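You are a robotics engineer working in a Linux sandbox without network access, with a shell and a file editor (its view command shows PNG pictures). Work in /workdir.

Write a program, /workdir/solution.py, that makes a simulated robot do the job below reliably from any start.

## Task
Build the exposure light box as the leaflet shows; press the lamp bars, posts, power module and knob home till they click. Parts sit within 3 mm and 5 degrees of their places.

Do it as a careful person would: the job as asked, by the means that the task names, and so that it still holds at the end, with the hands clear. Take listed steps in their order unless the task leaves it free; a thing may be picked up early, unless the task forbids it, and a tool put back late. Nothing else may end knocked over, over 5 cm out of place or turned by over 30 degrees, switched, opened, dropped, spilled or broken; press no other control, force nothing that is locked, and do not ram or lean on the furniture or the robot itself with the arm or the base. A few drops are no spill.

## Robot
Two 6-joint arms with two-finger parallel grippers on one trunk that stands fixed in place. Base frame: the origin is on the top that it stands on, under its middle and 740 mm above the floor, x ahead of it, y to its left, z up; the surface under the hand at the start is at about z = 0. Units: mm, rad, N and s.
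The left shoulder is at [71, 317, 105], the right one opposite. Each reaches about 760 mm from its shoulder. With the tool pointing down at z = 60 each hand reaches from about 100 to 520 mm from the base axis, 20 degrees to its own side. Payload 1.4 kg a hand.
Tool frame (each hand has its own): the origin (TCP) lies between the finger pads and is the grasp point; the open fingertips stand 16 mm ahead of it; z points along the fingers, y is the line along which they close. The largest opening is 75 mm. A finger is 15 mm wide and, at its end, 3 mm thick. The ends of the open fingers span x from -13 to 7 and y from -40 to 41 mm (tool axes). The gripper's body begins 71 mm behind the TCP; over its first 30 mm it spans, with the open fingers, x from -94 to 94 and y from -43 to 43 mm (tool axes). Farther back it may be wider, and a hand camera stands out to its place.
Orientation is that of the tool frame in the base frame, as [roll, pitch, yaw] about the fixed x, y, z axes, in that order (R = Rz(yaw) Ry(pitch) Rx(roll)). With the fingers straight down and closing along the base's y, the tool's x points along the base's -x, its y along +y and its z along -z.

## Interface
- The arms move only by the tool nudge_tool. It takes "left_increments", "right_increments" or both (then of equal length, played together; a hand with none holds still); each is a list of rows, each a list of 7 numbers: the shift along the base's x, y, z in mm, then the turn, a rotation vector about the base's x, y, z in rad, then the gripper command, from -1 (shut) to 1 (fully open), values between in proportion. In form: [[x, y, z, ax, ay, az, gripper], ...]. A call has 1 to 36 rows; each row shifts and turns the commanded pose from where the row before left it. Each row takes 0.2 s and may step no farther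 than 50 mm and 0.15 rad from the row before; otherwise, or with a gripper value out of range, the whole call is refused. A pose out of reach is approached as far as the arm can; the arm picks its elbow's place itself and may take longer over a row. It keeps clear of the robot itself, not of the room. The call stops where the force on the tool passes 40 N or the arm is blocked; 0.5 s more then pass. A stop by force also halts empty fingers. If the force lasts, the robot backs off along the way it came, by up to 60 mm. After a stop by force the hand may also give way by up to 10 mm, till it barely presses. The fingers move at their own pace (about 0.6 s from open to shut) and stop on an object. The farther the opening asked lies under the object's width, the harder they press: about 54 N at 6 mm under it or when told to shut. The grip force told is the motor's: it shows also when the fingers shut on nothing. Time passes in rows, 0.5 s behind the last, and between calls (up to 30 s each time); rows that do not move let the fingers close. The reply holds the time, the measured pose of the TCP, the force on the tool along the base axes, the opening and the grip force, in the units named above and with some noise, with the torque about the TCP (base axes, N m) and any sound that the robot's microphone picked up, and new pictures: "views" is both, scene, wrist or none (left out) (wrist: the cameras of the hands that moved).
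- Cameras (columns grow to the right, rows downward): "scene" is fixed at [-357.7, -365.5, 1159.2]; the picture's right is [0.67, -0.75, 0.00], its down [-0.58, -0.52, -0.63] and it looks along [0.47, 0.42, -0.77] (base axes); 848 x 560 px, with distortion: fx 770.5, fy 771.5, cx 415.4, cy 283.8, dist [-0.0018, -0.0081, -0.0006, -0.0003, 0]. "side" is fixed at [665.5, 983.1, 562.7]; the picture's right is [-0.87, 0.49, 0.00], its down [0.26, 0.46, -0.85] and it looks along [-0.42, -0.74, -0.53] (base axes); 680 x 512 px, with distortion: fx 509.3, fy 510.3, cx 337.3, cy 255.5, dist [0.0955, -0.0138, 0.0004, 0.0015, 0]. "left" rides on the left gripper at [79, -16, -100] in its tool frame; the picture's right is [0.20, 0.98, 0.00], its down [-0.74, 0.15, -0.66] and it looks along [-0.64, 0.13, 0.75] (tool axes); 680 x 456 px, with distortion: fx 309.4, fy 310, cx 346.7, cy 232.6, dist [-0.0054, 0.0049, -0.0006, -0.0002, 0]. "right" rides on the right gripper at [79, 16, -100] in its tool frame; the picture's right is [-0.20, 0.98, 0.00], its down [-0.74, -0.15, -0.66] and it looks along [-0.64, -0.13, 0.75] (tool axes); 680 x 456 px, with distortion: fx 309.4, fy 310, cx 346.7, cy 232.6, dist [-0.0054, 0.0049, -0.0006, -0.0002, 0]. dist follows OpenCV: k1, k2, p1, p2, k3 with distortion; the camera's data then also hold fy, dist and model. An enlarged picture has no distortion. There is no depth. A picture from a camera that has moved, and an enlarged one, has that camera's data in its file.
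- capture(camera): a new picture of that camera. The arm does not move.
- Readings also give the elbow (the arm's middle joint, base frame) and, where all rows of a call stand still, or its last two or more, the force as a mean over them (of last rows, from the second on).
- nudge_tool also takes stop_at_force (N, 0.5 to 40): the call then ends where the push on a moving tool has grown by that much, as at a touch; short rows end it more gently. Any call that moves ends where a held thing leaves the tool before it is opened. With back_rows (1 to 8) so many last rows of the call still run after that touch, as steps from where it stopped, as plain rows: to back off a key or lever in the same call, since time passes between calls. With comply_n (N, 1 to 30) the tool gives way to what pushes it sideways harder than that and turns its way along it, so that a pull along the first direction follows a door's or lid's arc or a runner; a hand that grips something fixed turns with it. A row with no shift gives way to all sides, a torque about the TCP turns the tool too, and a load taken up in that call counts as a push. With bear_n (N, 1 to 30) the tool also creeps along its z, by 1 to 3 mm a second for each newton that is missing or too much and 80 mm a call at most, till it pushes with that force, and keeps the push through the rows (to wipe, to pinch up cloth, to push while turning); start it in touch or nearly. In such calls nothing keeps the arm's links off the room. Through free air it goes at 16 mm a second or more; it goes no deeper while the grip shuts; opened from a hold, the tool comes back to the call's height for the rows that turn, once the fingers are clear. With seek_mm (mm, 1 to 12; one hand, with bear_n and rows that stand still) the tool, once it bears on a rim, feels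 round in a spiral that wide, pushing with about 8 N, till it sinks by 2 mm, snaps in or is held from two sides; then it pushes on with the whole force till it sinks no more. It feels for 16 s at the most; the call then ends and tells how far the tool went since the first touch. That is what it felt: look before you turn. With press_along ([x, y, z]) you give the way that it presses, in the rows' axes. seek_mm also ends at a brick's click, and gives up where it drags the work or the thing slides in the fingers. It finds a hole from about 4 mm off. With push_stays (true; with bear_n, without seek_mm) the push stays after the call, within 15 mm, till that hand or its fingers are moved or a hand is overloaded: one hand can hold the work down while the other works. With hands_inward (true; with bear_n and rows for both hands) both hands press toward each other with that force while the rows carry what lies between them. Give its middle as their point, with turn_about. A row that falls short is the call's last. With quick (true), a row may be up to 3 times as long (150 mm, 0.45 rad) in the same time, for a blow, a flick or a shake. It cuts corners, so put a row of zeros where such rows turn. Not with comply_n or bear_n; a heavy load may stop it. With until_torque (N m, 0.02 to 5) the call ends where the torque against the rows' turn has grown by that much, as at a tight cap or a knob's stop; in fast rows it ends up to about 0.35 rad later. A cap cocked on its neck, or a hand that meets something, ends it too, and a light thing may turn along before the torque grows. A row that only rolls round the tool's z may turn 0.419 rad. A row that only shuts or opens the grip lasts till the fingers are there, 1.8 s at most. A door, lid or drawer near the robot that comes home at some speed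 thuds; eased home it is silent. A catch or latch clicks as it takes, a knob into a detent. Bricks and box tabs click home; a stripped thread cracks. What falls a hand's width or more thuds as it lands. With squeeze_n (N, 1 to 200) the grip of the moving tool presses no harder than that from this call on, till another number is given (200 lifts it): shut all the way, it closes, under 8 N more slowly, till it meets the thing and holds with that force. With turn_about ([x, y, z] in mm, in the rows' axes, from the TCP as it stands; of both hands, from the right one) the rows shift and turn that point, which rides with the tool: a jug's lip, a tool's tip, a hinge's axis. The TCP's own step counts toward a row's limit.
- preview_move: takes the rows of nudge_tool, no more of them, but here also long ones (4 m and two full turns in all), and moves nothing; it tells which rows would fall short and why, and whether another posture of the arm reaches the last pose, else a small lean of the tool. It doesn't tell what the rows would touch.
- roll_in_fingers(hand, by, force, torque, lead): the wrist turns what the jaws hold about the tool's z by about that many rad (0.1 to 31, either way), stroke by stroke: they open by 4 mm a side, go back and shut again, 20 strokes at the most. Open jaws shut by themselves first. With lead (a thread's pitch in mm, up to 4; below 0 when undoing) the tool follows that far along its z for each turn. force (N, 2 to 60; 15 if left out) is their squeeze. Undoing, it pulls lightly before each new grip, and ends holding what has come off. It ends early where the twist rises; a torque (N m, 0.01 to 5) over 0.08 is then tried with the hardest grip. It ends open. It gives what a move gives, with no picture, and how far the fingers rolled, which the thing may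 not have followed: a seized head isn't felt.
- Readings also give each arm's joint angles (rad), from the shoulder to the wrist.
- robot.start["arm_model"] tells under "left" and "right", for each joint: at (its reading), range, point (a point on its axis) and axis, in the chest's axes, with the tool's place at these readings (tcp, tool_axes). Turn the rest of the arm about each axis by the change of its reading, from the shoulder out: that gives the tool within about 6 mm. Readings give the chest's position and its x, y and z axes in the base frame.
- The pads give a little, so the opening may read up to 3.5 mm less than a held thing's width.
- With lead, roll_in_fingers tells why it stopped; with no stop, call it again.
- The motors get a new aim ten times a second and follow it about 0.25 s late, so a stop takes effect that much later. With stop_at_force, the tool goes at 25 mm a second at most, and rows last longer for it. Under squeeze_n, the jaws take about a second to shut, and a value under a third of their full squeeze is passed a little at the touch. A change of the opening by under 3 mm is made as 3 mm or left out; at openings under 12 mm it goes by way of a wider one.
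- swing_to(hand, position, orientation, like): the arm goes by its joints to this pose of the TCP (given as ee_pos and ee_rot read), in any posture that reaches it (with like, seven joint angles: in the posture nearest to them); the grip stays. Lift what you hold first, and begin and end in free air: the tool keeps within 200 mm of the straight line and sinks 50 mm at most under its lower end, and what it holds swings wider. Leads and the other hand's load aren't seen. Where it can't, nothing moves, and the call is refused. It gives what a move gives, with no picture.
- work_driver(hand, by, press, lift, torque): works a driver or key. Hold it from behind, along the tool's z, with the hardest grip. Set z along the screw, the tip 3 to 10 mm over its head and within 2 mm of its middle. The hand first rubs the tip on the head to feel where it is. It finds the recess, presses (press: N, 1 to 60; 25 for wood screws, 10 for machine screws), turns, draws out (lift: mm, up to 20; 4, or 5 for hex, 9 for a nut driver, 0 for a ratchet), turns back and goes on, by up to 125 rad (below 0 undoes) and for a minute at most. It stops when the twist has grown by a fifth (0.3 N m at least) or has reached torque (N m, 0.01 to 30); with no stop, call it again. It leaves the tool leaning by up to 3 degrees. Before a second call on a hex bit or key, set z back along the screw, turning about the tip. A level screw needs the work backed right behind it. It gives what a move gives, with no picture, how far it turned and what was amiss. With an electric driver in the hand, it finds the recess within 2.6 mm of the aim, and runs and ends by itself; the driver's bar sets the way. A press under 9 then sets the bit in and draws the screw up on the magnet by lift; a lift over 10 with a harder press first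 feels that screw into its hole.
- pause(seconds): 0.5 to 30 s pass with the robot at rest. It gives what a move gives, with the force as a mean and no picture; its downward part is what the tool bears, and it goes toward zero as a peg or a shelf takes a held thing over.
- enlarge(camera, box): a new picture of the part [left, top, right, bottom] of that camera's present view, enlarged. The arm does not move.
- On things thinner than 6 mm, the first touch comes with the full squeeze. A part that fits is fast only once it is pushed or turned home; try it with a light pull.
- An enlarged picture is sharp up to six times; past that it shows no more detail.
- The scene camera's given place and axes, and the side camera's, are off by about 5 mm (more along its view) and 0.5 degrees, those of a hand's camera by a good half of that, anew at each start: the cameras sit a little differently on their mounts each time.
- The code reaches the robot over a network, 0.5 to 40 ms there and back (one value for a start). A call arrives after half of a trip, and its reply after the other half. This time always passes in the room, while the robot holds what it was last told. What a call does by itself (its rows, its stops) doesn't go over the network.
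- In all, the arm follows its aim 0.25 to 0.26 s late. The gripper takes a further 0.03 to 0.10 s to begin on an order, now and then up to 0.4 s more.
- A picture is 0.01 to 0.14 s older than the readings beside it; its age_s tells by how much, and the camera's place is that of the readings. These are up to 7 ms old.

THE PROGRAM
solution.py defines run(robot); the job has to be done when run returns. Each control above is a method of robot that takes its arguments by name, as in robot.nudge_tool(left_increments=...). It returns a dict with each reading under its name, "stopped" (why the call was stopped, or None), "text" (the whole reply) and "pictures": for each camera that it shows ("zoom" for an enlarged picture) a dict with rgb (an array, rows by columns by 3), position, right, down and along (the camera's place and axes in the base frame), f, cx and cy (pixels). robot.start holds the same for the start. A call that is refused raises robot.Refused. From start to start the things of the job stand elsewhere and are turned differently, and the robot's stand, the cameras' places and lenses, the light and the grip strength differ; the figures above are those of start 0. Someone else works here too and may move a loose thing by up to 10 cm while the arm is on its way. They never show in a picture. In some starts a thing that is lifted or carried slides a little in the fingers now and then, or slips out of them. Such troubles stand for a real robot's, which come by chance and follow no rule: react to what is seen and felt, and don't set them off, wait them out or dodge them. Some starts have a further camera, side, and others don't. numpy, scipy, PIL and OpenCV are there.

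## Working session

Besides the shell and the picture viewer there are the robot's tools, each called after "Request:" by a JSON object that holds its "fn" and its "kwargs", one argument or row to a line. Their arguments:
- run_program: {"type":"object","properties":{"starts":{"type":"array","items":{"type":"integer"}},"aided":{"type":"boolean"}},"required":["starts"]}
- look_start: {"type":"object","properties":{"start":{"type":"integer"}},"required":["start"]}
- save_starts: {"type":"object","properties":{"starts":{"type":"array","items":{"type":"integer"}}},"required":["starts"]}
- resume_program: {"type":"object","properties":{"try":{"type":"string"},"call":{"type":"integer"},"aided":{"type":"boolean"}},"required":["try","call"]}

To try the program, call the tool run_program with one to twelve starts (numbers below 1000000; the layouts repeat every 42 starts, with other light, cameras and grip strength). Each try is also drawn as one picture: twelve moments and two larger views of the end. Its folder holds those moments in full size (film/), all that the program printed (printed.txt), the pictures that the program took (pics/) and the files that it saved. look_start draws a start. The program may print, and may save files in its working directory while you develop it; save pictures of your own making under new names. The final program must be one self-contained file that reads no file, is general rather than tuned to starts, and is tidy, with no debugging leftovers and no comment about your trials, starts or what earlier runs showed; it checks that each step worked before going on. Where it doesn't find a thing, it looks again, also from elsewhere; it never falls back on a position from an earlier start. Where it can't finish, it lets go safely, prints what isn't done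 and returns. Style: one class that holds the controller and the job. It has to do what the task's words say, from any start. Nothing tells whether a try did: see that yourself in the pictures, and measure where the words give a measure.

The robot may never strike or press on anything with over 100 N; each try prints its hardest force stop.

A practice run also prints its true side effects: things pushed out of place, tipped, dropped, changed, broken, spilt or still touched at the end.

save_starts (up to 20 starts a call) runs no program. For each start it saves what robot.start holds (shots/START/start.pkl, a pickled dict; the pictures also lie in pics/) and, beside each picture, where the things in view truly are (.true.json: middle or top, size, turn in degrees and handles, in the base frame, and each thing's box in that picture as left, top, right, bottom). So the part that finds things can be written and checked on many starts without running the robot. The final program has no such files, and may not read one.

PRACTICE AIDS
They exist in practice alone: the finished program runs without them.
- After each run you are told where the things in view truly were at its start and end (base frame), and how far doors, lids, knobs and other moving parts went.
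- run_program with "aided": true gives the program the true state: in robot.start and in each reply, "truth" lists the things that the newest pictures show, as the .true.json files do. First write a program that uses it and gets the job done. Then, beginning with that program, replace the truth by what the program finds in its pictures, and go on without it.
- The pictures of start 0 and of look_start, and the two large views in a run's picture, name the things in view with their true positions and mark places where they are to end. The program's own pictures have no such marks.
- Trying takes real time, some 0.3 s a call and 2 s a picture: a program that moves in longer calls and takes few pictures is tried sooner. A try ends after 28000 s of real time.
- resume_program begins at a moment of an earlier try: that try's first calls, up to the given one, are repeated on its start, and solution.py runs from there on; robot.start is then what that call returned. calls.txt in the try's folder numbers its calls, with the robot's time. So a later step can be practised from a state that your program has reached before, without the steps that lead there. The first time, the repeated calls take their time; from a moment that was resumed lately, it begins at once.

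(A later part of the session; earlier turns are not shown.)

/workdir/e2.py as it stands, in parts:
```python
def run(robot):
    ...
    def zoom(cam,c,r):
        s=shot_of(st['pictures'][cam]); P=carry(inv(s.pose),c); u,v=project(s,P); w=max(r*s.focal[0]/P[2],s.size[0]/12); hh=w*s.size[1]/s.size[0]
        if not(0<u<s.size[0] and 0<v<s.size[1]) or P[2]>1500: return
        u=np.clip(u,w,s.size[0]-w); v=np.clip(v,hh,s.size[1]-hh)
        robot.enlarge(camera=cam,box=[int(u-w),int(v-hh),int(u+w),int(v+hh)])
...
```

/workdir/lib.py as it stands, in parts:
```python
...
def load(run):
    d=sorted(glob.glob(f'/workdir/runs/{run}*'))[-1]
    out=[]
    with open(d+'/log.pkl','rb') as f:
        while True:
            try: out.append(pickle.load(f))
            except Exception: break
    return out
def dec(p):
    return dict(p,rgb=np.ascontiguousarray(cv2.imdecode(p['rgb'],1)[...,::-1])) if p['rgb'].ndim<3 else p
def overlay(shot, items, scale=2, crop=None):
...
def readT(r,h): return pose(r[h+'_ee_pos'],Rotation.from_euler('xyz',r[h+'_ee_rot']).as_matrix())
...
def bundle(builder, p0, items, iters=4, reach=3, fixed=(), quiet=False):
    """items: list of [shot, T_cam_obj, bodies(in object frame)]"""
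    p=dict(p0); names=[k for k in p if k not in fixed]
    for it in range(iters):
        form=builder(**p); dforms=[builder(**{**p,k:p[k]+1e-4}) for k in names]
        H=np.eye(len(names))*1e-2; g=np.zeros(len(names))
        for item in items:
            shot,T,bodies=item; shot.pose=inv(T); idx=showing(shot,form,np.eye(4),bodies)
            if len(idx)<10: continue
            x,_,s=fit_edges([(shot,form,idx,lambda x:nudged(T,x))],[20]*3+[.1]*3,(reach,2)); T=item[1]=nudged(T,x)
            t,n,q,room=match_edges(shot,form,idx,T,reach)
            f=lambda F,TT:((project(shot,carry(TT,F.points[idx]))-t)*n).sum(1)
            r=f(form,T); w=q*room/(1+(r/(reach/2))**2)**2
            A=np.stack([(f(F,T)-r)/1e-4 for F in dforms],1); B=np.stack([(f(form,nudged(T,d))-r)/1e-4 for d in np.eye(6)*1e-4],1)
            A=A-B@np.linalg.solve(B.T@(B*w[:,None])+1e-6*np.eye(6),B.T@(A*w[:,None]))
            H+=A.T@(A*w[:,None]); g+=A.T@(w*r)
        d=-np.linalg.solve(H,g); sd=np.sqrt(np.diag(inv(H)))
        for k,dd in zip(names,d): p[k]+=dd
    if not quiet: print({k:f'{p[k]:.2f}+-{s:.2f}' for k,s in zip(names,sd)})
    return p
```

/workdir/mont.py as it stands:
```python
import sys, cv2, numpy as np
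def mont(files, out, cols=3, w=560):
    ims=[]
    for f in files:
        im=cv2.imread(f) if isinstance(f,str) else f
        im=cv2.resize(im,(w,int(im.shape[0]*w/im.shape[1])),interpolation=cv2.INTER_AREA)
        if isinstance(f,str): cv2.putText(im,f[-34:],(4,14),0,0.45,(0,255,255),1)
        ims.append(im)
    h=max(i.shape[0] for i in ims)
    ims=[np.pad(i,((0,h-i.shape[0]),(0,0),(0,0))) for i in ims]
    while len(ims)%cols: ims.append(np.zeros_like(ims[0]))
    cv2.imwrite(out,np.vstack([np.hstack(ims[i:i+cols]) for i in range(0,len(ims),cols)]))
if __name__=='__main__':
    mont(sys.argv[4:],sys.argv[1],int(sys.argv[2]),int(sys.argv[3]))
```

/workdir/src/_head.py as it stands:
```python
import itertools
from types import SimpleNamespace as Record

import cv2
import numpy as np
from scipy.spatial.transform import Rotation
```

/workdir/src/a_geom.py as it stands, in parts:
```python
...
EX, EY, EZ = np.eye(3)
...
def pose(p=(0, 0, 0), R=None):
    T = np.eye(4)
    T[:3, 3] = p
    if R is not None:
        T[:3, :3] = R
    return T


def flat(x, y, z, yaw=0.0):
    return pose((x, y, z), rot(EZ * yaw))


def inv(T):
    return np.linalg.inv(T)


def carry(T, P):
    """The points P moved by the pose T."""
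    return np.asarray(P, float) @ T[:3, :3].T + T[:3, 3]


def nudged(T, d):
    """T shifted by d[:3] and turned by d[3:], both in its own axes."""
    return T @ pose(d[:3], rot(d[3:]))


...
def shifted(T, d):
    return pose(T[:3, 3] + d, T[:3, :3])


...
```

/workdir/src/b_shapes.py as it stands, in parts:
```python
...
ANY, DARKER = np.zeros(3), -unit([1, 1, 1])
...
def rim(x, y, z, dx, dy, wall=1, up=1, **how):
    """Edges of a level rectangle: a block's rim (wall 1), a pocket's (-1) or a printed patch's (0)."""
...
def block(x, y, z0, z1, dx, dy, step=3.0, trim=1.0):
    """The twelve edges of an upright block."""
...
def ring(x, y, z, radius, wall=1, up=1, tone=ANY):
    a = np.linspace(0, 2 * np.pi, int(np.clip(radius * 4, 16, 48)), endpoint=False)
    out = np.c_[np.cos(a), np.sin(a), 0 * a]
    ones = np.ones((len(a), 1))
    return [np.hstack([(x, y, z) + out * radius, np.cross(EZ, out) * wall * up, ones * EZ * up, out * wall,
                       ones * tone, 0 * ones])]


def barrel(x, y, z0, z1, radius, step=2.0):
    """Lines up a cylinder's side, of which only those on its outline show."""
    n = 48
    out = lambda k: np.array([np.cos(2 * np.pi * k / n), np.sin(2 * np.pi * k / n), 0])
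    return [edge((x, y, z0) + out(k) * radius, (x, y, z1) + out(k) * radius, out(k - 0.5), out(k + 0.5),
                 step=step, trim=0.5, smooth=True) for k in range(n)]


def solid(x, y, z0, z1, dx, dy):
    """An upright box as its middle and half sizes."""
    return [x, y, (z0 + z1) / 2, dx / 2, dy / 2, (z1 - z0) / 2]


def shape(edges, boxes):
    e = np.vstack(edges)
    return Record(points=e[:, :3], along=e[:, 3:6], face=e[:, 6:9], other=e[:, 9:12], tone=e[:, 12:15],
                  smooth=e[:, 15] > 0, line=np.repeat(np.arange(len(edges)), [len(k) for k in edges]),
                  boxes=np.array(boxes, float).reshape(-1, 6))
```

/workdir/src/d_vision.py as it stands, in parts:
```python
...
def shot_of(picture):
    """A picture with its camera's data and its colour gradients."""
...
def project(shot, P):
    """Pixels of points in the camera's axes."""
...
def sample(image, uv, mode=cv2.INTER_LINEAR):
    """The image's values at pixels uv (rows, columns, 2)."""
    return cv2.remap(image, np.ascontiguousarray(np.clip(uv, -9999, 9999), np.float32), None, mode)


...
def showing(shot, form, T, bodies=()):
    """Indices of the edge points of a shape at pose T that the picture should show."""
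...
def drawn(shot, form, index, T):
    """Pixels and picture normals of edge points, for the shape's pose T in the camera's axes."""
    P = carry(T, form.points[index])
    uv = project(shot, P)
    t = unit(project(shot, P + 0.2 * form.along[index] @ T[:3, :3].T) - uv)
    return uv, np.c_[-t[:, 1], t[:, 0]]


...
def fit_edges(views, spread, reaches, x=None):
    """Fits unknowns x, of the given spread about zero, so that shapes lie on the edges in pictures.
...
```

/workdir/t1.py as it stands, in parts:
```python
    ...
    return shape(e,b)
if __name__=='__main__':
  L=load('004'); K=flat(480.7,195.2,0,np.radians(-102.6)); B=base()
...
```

View /workdir/m1.png

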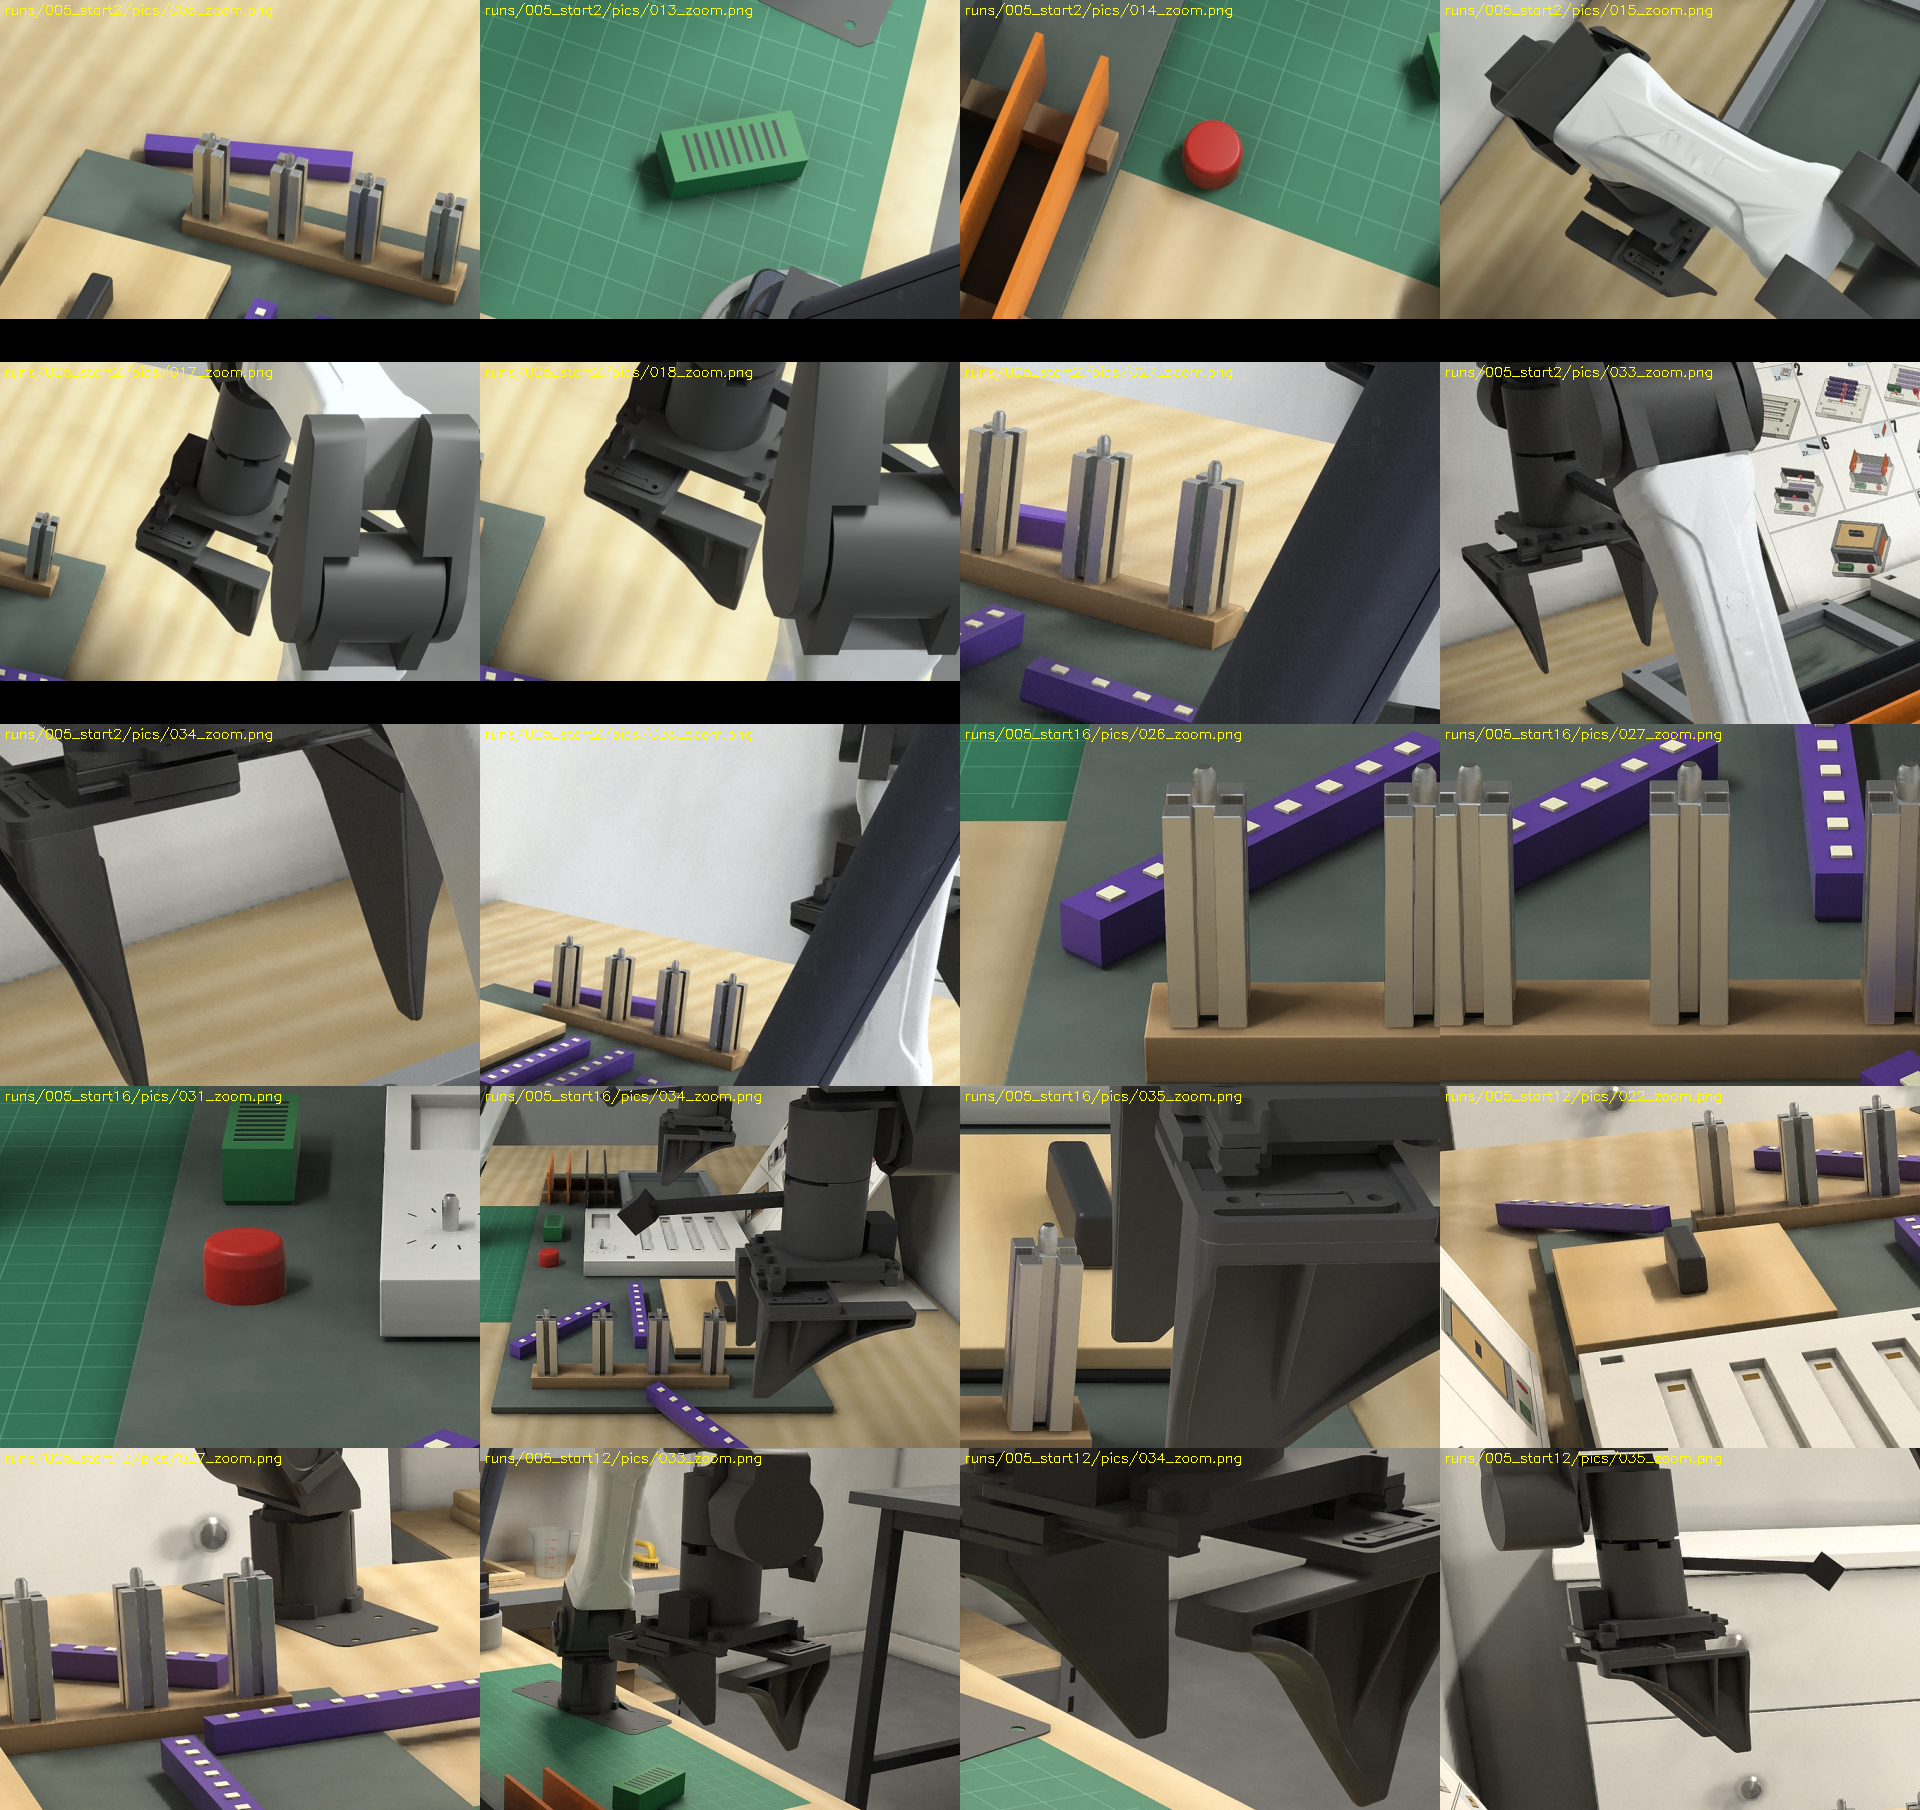

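```bash
cd /workdir; cat > t3.py <<'EOF'
from lib import *
import inspect
def bar(L=150,W=16,H=15,lh=1,pitch=20,lw=6,ld=6):
    e=block(0,0,0,H,L,W,step=3.1)
    for k in range(-3,4): e+=rim(k*pitch,0,H+lh,lw,ld,tone=DARKER,step=1.3,trim=.6)
    return shape(e,[solid(0,0,0,H,L,W)])
def module(L=70,W=28,H=24,pitch=6,vw=2,vl=20):
    e=block(0,0,0,H,L,W,step=2.1)
    for k in range(-4,5): e+=rim(k*pitch,0,H,vw,vl,wall=0,tone=DARKER,step=3.1,trim=.5)
    return shape(e,[solid(0,0,0,H,L,W)])
def knob(R=15,H=20,r=13.5,h2=18):
    return shape(ring(0,0,0,R,up=-1)+ring(0,0,H,r)+barrel(0,0,0,15,R),[solid(0,0,0,H,21,21)])
def post(W=20,rib=7,top=72,foot=12,pr=3,pt=81,tr=2):
    e=[];b=[solid(0,0,foot,top,9,9)]
    for i in (-1,1):
        for j in (-1,1):
            c=(W-rib)/2; e+=block(i*c,j*c,foot,top,rib,rib,step=1.7); b.append(solid(i*c,j*c,foot,top,rib,rib))
    return shape(e+barrel(0,0,73,77,pr,1.1)+ring(0,0,pt,tr),b+[solid(0,0,top,pt,5,5)])
def glass(L=230,W=180,H=16,l=192,w=142,hr=4,hx=105,hy=80,fl=7):
    e=block(0,0,0,H,L,W,step=3.1)+rim(0,0,H,l,w,wall=-1,step=3.1)+rim(0,0,fl,l,w,wall=-1,step=3.1)
    for i in (-1,1):
        for j in (-1,1): e+=ring(i*hx,j*hy,H,hr,wall=-1,tone=DARKER)
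    return shape(e,[solid(0,s*(W+w)/4,0,H,L,(W-w)/2) for s in(-1,1)]+[solid(s*(L+l)/4,0,0,H,(L-l)/2,W) for s in(-1,1)])
def lid(L=189,W=139,H=12,f=4,hl=64,hw=16,ht=38,fl=189,fw=139):
    return shape(block(0,0,f,H,L,W,step=3.1)+rim(0,0,0,fl,fw,up=-1,step=3.1)+block(0,0,H,ht,hl,hw,trim=3,step=2.1),[solid(0,0,f,H,L,W),solid(0,0,H,ht,hl,hw)])
def wall(L=150,W=4,H=59):
    return shape(block(0,0,0,H,L,W,step=3.1,trim=.6),[solid(0,0,0,H,L,W)])
kinds={'lamp bar':(bar,8,('L',)),'power module':(module,12,('L',)),'timer knob':(knob,10,('R','h2')),'corner post':(post,40.5,('W',)),'glass top':(glass,8,('L',)),'pressure lid':(lid,19,('L',)),'short wall':(wall,29.5,('L',))}
import src_patch
rng=np.random.default_rng(0); data={k:[] for k in kinds}
for run in ('005_start2','005_start12','005_start16'):
    L=load(run+'/'[:0]) if run!='005_start2' else load('005_start2/')
    st=L[0][3]
    for l in L[1:]:
        s=shot_of(dec(l[3]['pictures']['zoom'])); C=s.pose.copy()
        d=[np.linalg.norm(project(s,carry(inv(C),t['centre']))-s.size/2) for t in st['truth']]; t=st['truth'][np.argmin(d)]
        if min(d)>15 or t['name'] not in kinds or t['tilt']>1 or len(data[t['name']])>9: continue
        b,hz,_=kinds[t['name']]; F=b(); T0=inv(C)@flat(*t['centre'][:2],t['centre'][2]-hz,np.radians(t['yaw']))
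        k=s.focal[0]/T0[2,3]; s.pose=inv(T0); idx=showing(s,F,np.eye(4)); uv,n=drawn(s,F,idx,T0)
        gx,gy=cv2.GaussianBlur(s.gx,(0,0),1.5),cv2.GaussianBlur(s.gy,(0,0),1.5)
        sh=np.array(list(itertools.product(np.arange(-20*k,20*k,3),repeat=2))); sub=slice(None,None,max(1,len(uv)//150))
        at=uv[sub][None]+sh[:,None]; v=np.linalg.norm(sample(gx,at)*n[sub,:1]+sample(gy,at)*n[sub,1:],axis=2); sc=(v/(v+4)).mean(1)
        T=shifted(T0,np.r_[sh[sc.argmax()]/k,0])
        x,_,sup=fit_edges([(s,F,idx,lambda x:nudged(T,x))],[10]*3+[.02]*3,(8,5,3,2)); T=nudged(T,x)
        data[t['name']].append([s,T,[]])
ims=[]
for name,(b,hz,fixed) in kinds.items():
    print(name,len(data[name])); p={k:v.default for k,v in inspect.signature(b).parameters.items()}
    p=bundle(b,p,data[name],fixed=fixed,reach=7,quiet=True); p=bundle(b,p,data[name],fixed=fixed,reach=3)
    F=b(**p)
    s,T,_=max(data[name],key=lambda i:i[0].focal[0]/i[1][2,3]); s.pose=inv(T); ims.append(overlay(s,[(F,showing(s,F,np.eye(4)),T)],1.5))
mont(ims[:6],'m1.png',3,640)
EOF
touch src_patch.py; sed -i 's/\[20\]\*3+\[.1\]\*3,(reach,2))/[10]*3+[.02]*3,(reach,reach))/' lib.py; python3 t3.py
cat > t4.py <<'EOF'
from lib import *
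def rect(s,T,ur,vr,k=3,grid=20):
    u,v=np.meshgrid(np.arange(ur[0],ur[1],1/k),np.arange(vr[0],vr[1],1/k))
    im=sample(s.image,project(s,carry(inv(s.pose)@T,np.dstack([u,v,0*u]))))
    im=np.ascontiguousarray((255*(im[...,::-1]/255)**.6).astype(np.uint8))
    for a in range(ur[0],ur[1],grid):
        for b in range(vr[0],vr[1],grid): cv2.circle(im,(int((a-ur[0])*k),int((b-vr[0])*k)),1,(0,0,255),-1)
        cv2.putText(im,str(a),(int((a-ur[0])*k)-8,12),0,.35,(0,0,255))
    for b in range(vr[0],vr[1],grid): cv2.putText(im,str(b),(0,int((b-vr[0])*k)+4),0,.35,(0,0,255))
    return im
if __name__=='__main__':
  XZ=lambda y:pose((0,y,0),np.array([EX,EZ,-EY]).T); YZ=lambda x:pose((x,0,0),np.array([EY,EZ,EX]).T)
  ims=[]
  L=load('005_start16'); s=shot_of(dec(L[34][3]['pictures']['zoom'])); T=readT(L[0][3],'right')
  ims+=[rect(s,T@XZ(-38),(-120,120),(-200,40))]
  L=load('005_start12'); s=shot_of(dec(L[35][3]['pictures']['zoom'])); ims+=[rect(s,readT(L[0][3],'right')@XZ(0),(-120,120),(-200,40))]
  s=shot_of(dec(L[33][3]['pictures']['zoom'])); ims+=[rect(s,readT(L[0][3],'left')@YZ(-94),(-120,120),(-200,40))]
  L=load('005_start2/'); s=shot_of(dec(L[33][3]['pictures']['zoom'])); ims+=[rect(s,readT(L[0][3],'left')@YZ(5),(-120,120),(-200,40))]
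  L=load('004'); s=shot_of(dec(L[10][3]['pictures']['left'])); T=readT(L[10][3],'left')@pose((2.7,-1,-1.2))
  ims+=[rect(s,T@XZ(-37.5),(-100,20),(-90,30),6,10),rect(s,T@YZ(6),(-80,80),(-100,60),4,10)]
  mont(ims,'m2.png',3,640)
EOF
python3 t4.py
```

```text
Traceback (most recent call last):
  File "/workdir/t3.py", line 32, in <module>
    L=load(run+'/'[:0]) if run!='005_start2' else load('005_start2/')
                                                  ~~~~^^^^^^^^^^^^^^^
  File "/workdir/lib.py", line 9, in load
    with open(d+'/log.pkl','rb') as f:
         ~~~~^^^^^^^^^^^^^^^^^^^
NotADirectoryError: [Errno 20] Not a directory: '/workdir/runs/005_start2/solution.py/log.pkl'
Traceback (most recent call last):
  File "/workdir/t4.py", line 18, in <module>
    L=load('005_start2/'); s=shot_of(dec(L[33][3]['pictures']['zoom'])); ims+=[rect(s,readT(L[0][3],'left')@YZ(5),(-120,120),(-200,40))]
  File "/workdir/lib.py", line 9, in load
    with open(d+'/log.pkl','rb') as f:
         ~~~~^^^^^^^^^^^^^^^^^^^
NotADirectoryError: [Errno 20] Not a directory: '/workdir/runs/005_start2/solution.py/log.pkl'
```

View /workdir/m1.png

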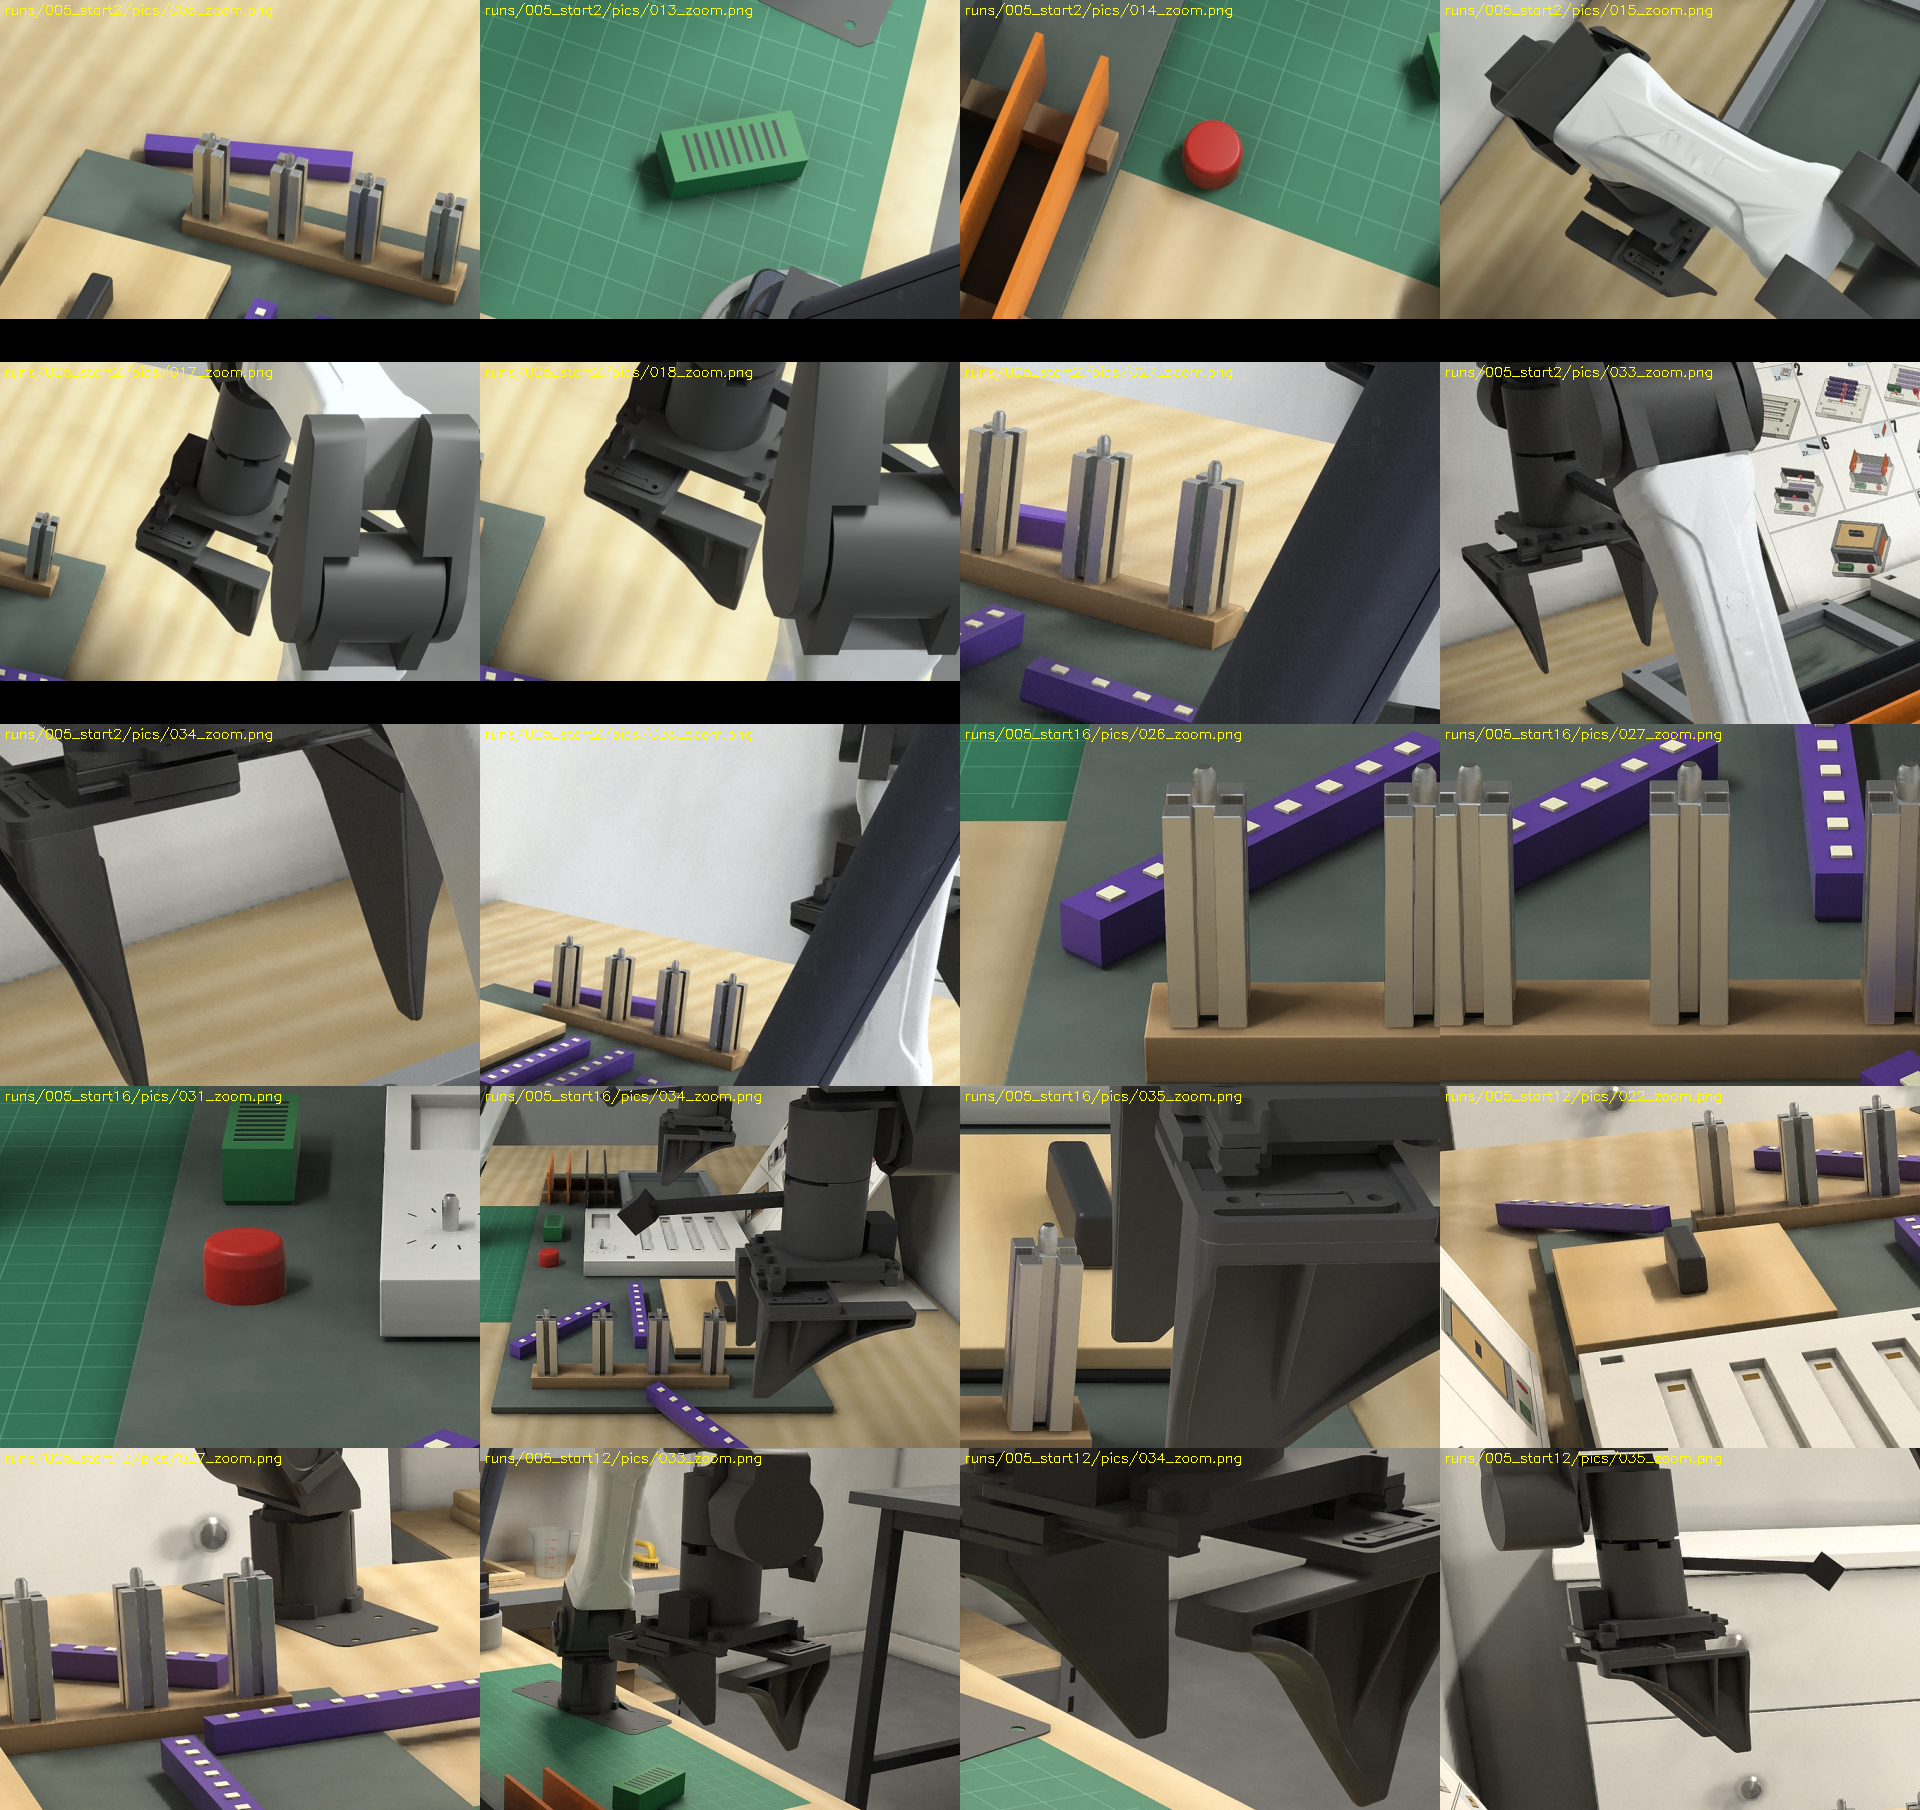

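View /workdir/m2.png

```text
The path /workdir/m2.png does not exist. Please provide a valid path.
```

```bash
cd /workdir; sed -i "s#    d=sorted(glob.glob(f'/workdir/runs/{run}\*'))\[-1\]#    d=f'/workdir/runs/{run}' if os.path.isdir(f'/workdir/runs/{run}') else sorted(glob.glob(f'/workdir/runs/{run}*'))[-1]#" lib.py; rm m1.png; python3 t3.py; python3 t4.py; ls m*.png
```

```text
lamp bar 10
{'W': '16.00+-0.07', 'H': '15.63+-0.09', 'lh': '1.04+-0.05', 'pitch': '20.74+-0.04', 'lw': '6.39+-0.11', 'ld': '6.19+-0.08'}
power module 6
{'W': '28.16+-0.07', 'H': '23.96+-0.09', 'pitch': '5.99+-0.01', 'vw': '2.36+-0.04', 'vl': '20.36+-0.11'}
timer knob 6
{'H': '19.47+-0.11', 'r': '13.84+-0.07'}
corner post 10
{'rib': '7.26+-0.01', 'top': '72.03+-5.77', 'foot': '11.47+-5.77', 'pr': '3.00+-0.11', 'pt': '81.50+-5.77', 'tr': '1.75+-0.08'}
glass top 5
{'W': '182.06+-0.42', 'H': '15.37+-0.08', 'l': '192.05+-0.10', 'w': '143.96+-0.35', 'hr': '3.84+-0.07', 'hx': '105.02+-0.11', 'hy': '81.05+-0.21', 'fl': '2.98+-0.09'}
pressure lid 6
{'W': '138.88+-0.22', 'H': '14.35+-0.10', 'f': '6.32+-0.10', 'hl': '68.65+-0.13', 'hw': '13.72+-0.07', 'ht': '37.29+-0.12', 'fl': '185.14+-0.15', 'fw': '136.66+-0.24'}
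short wall 6
{'W': '4.08+-0.05', 'H': '57.86+-0.93'}
m1.png
m2.png
```

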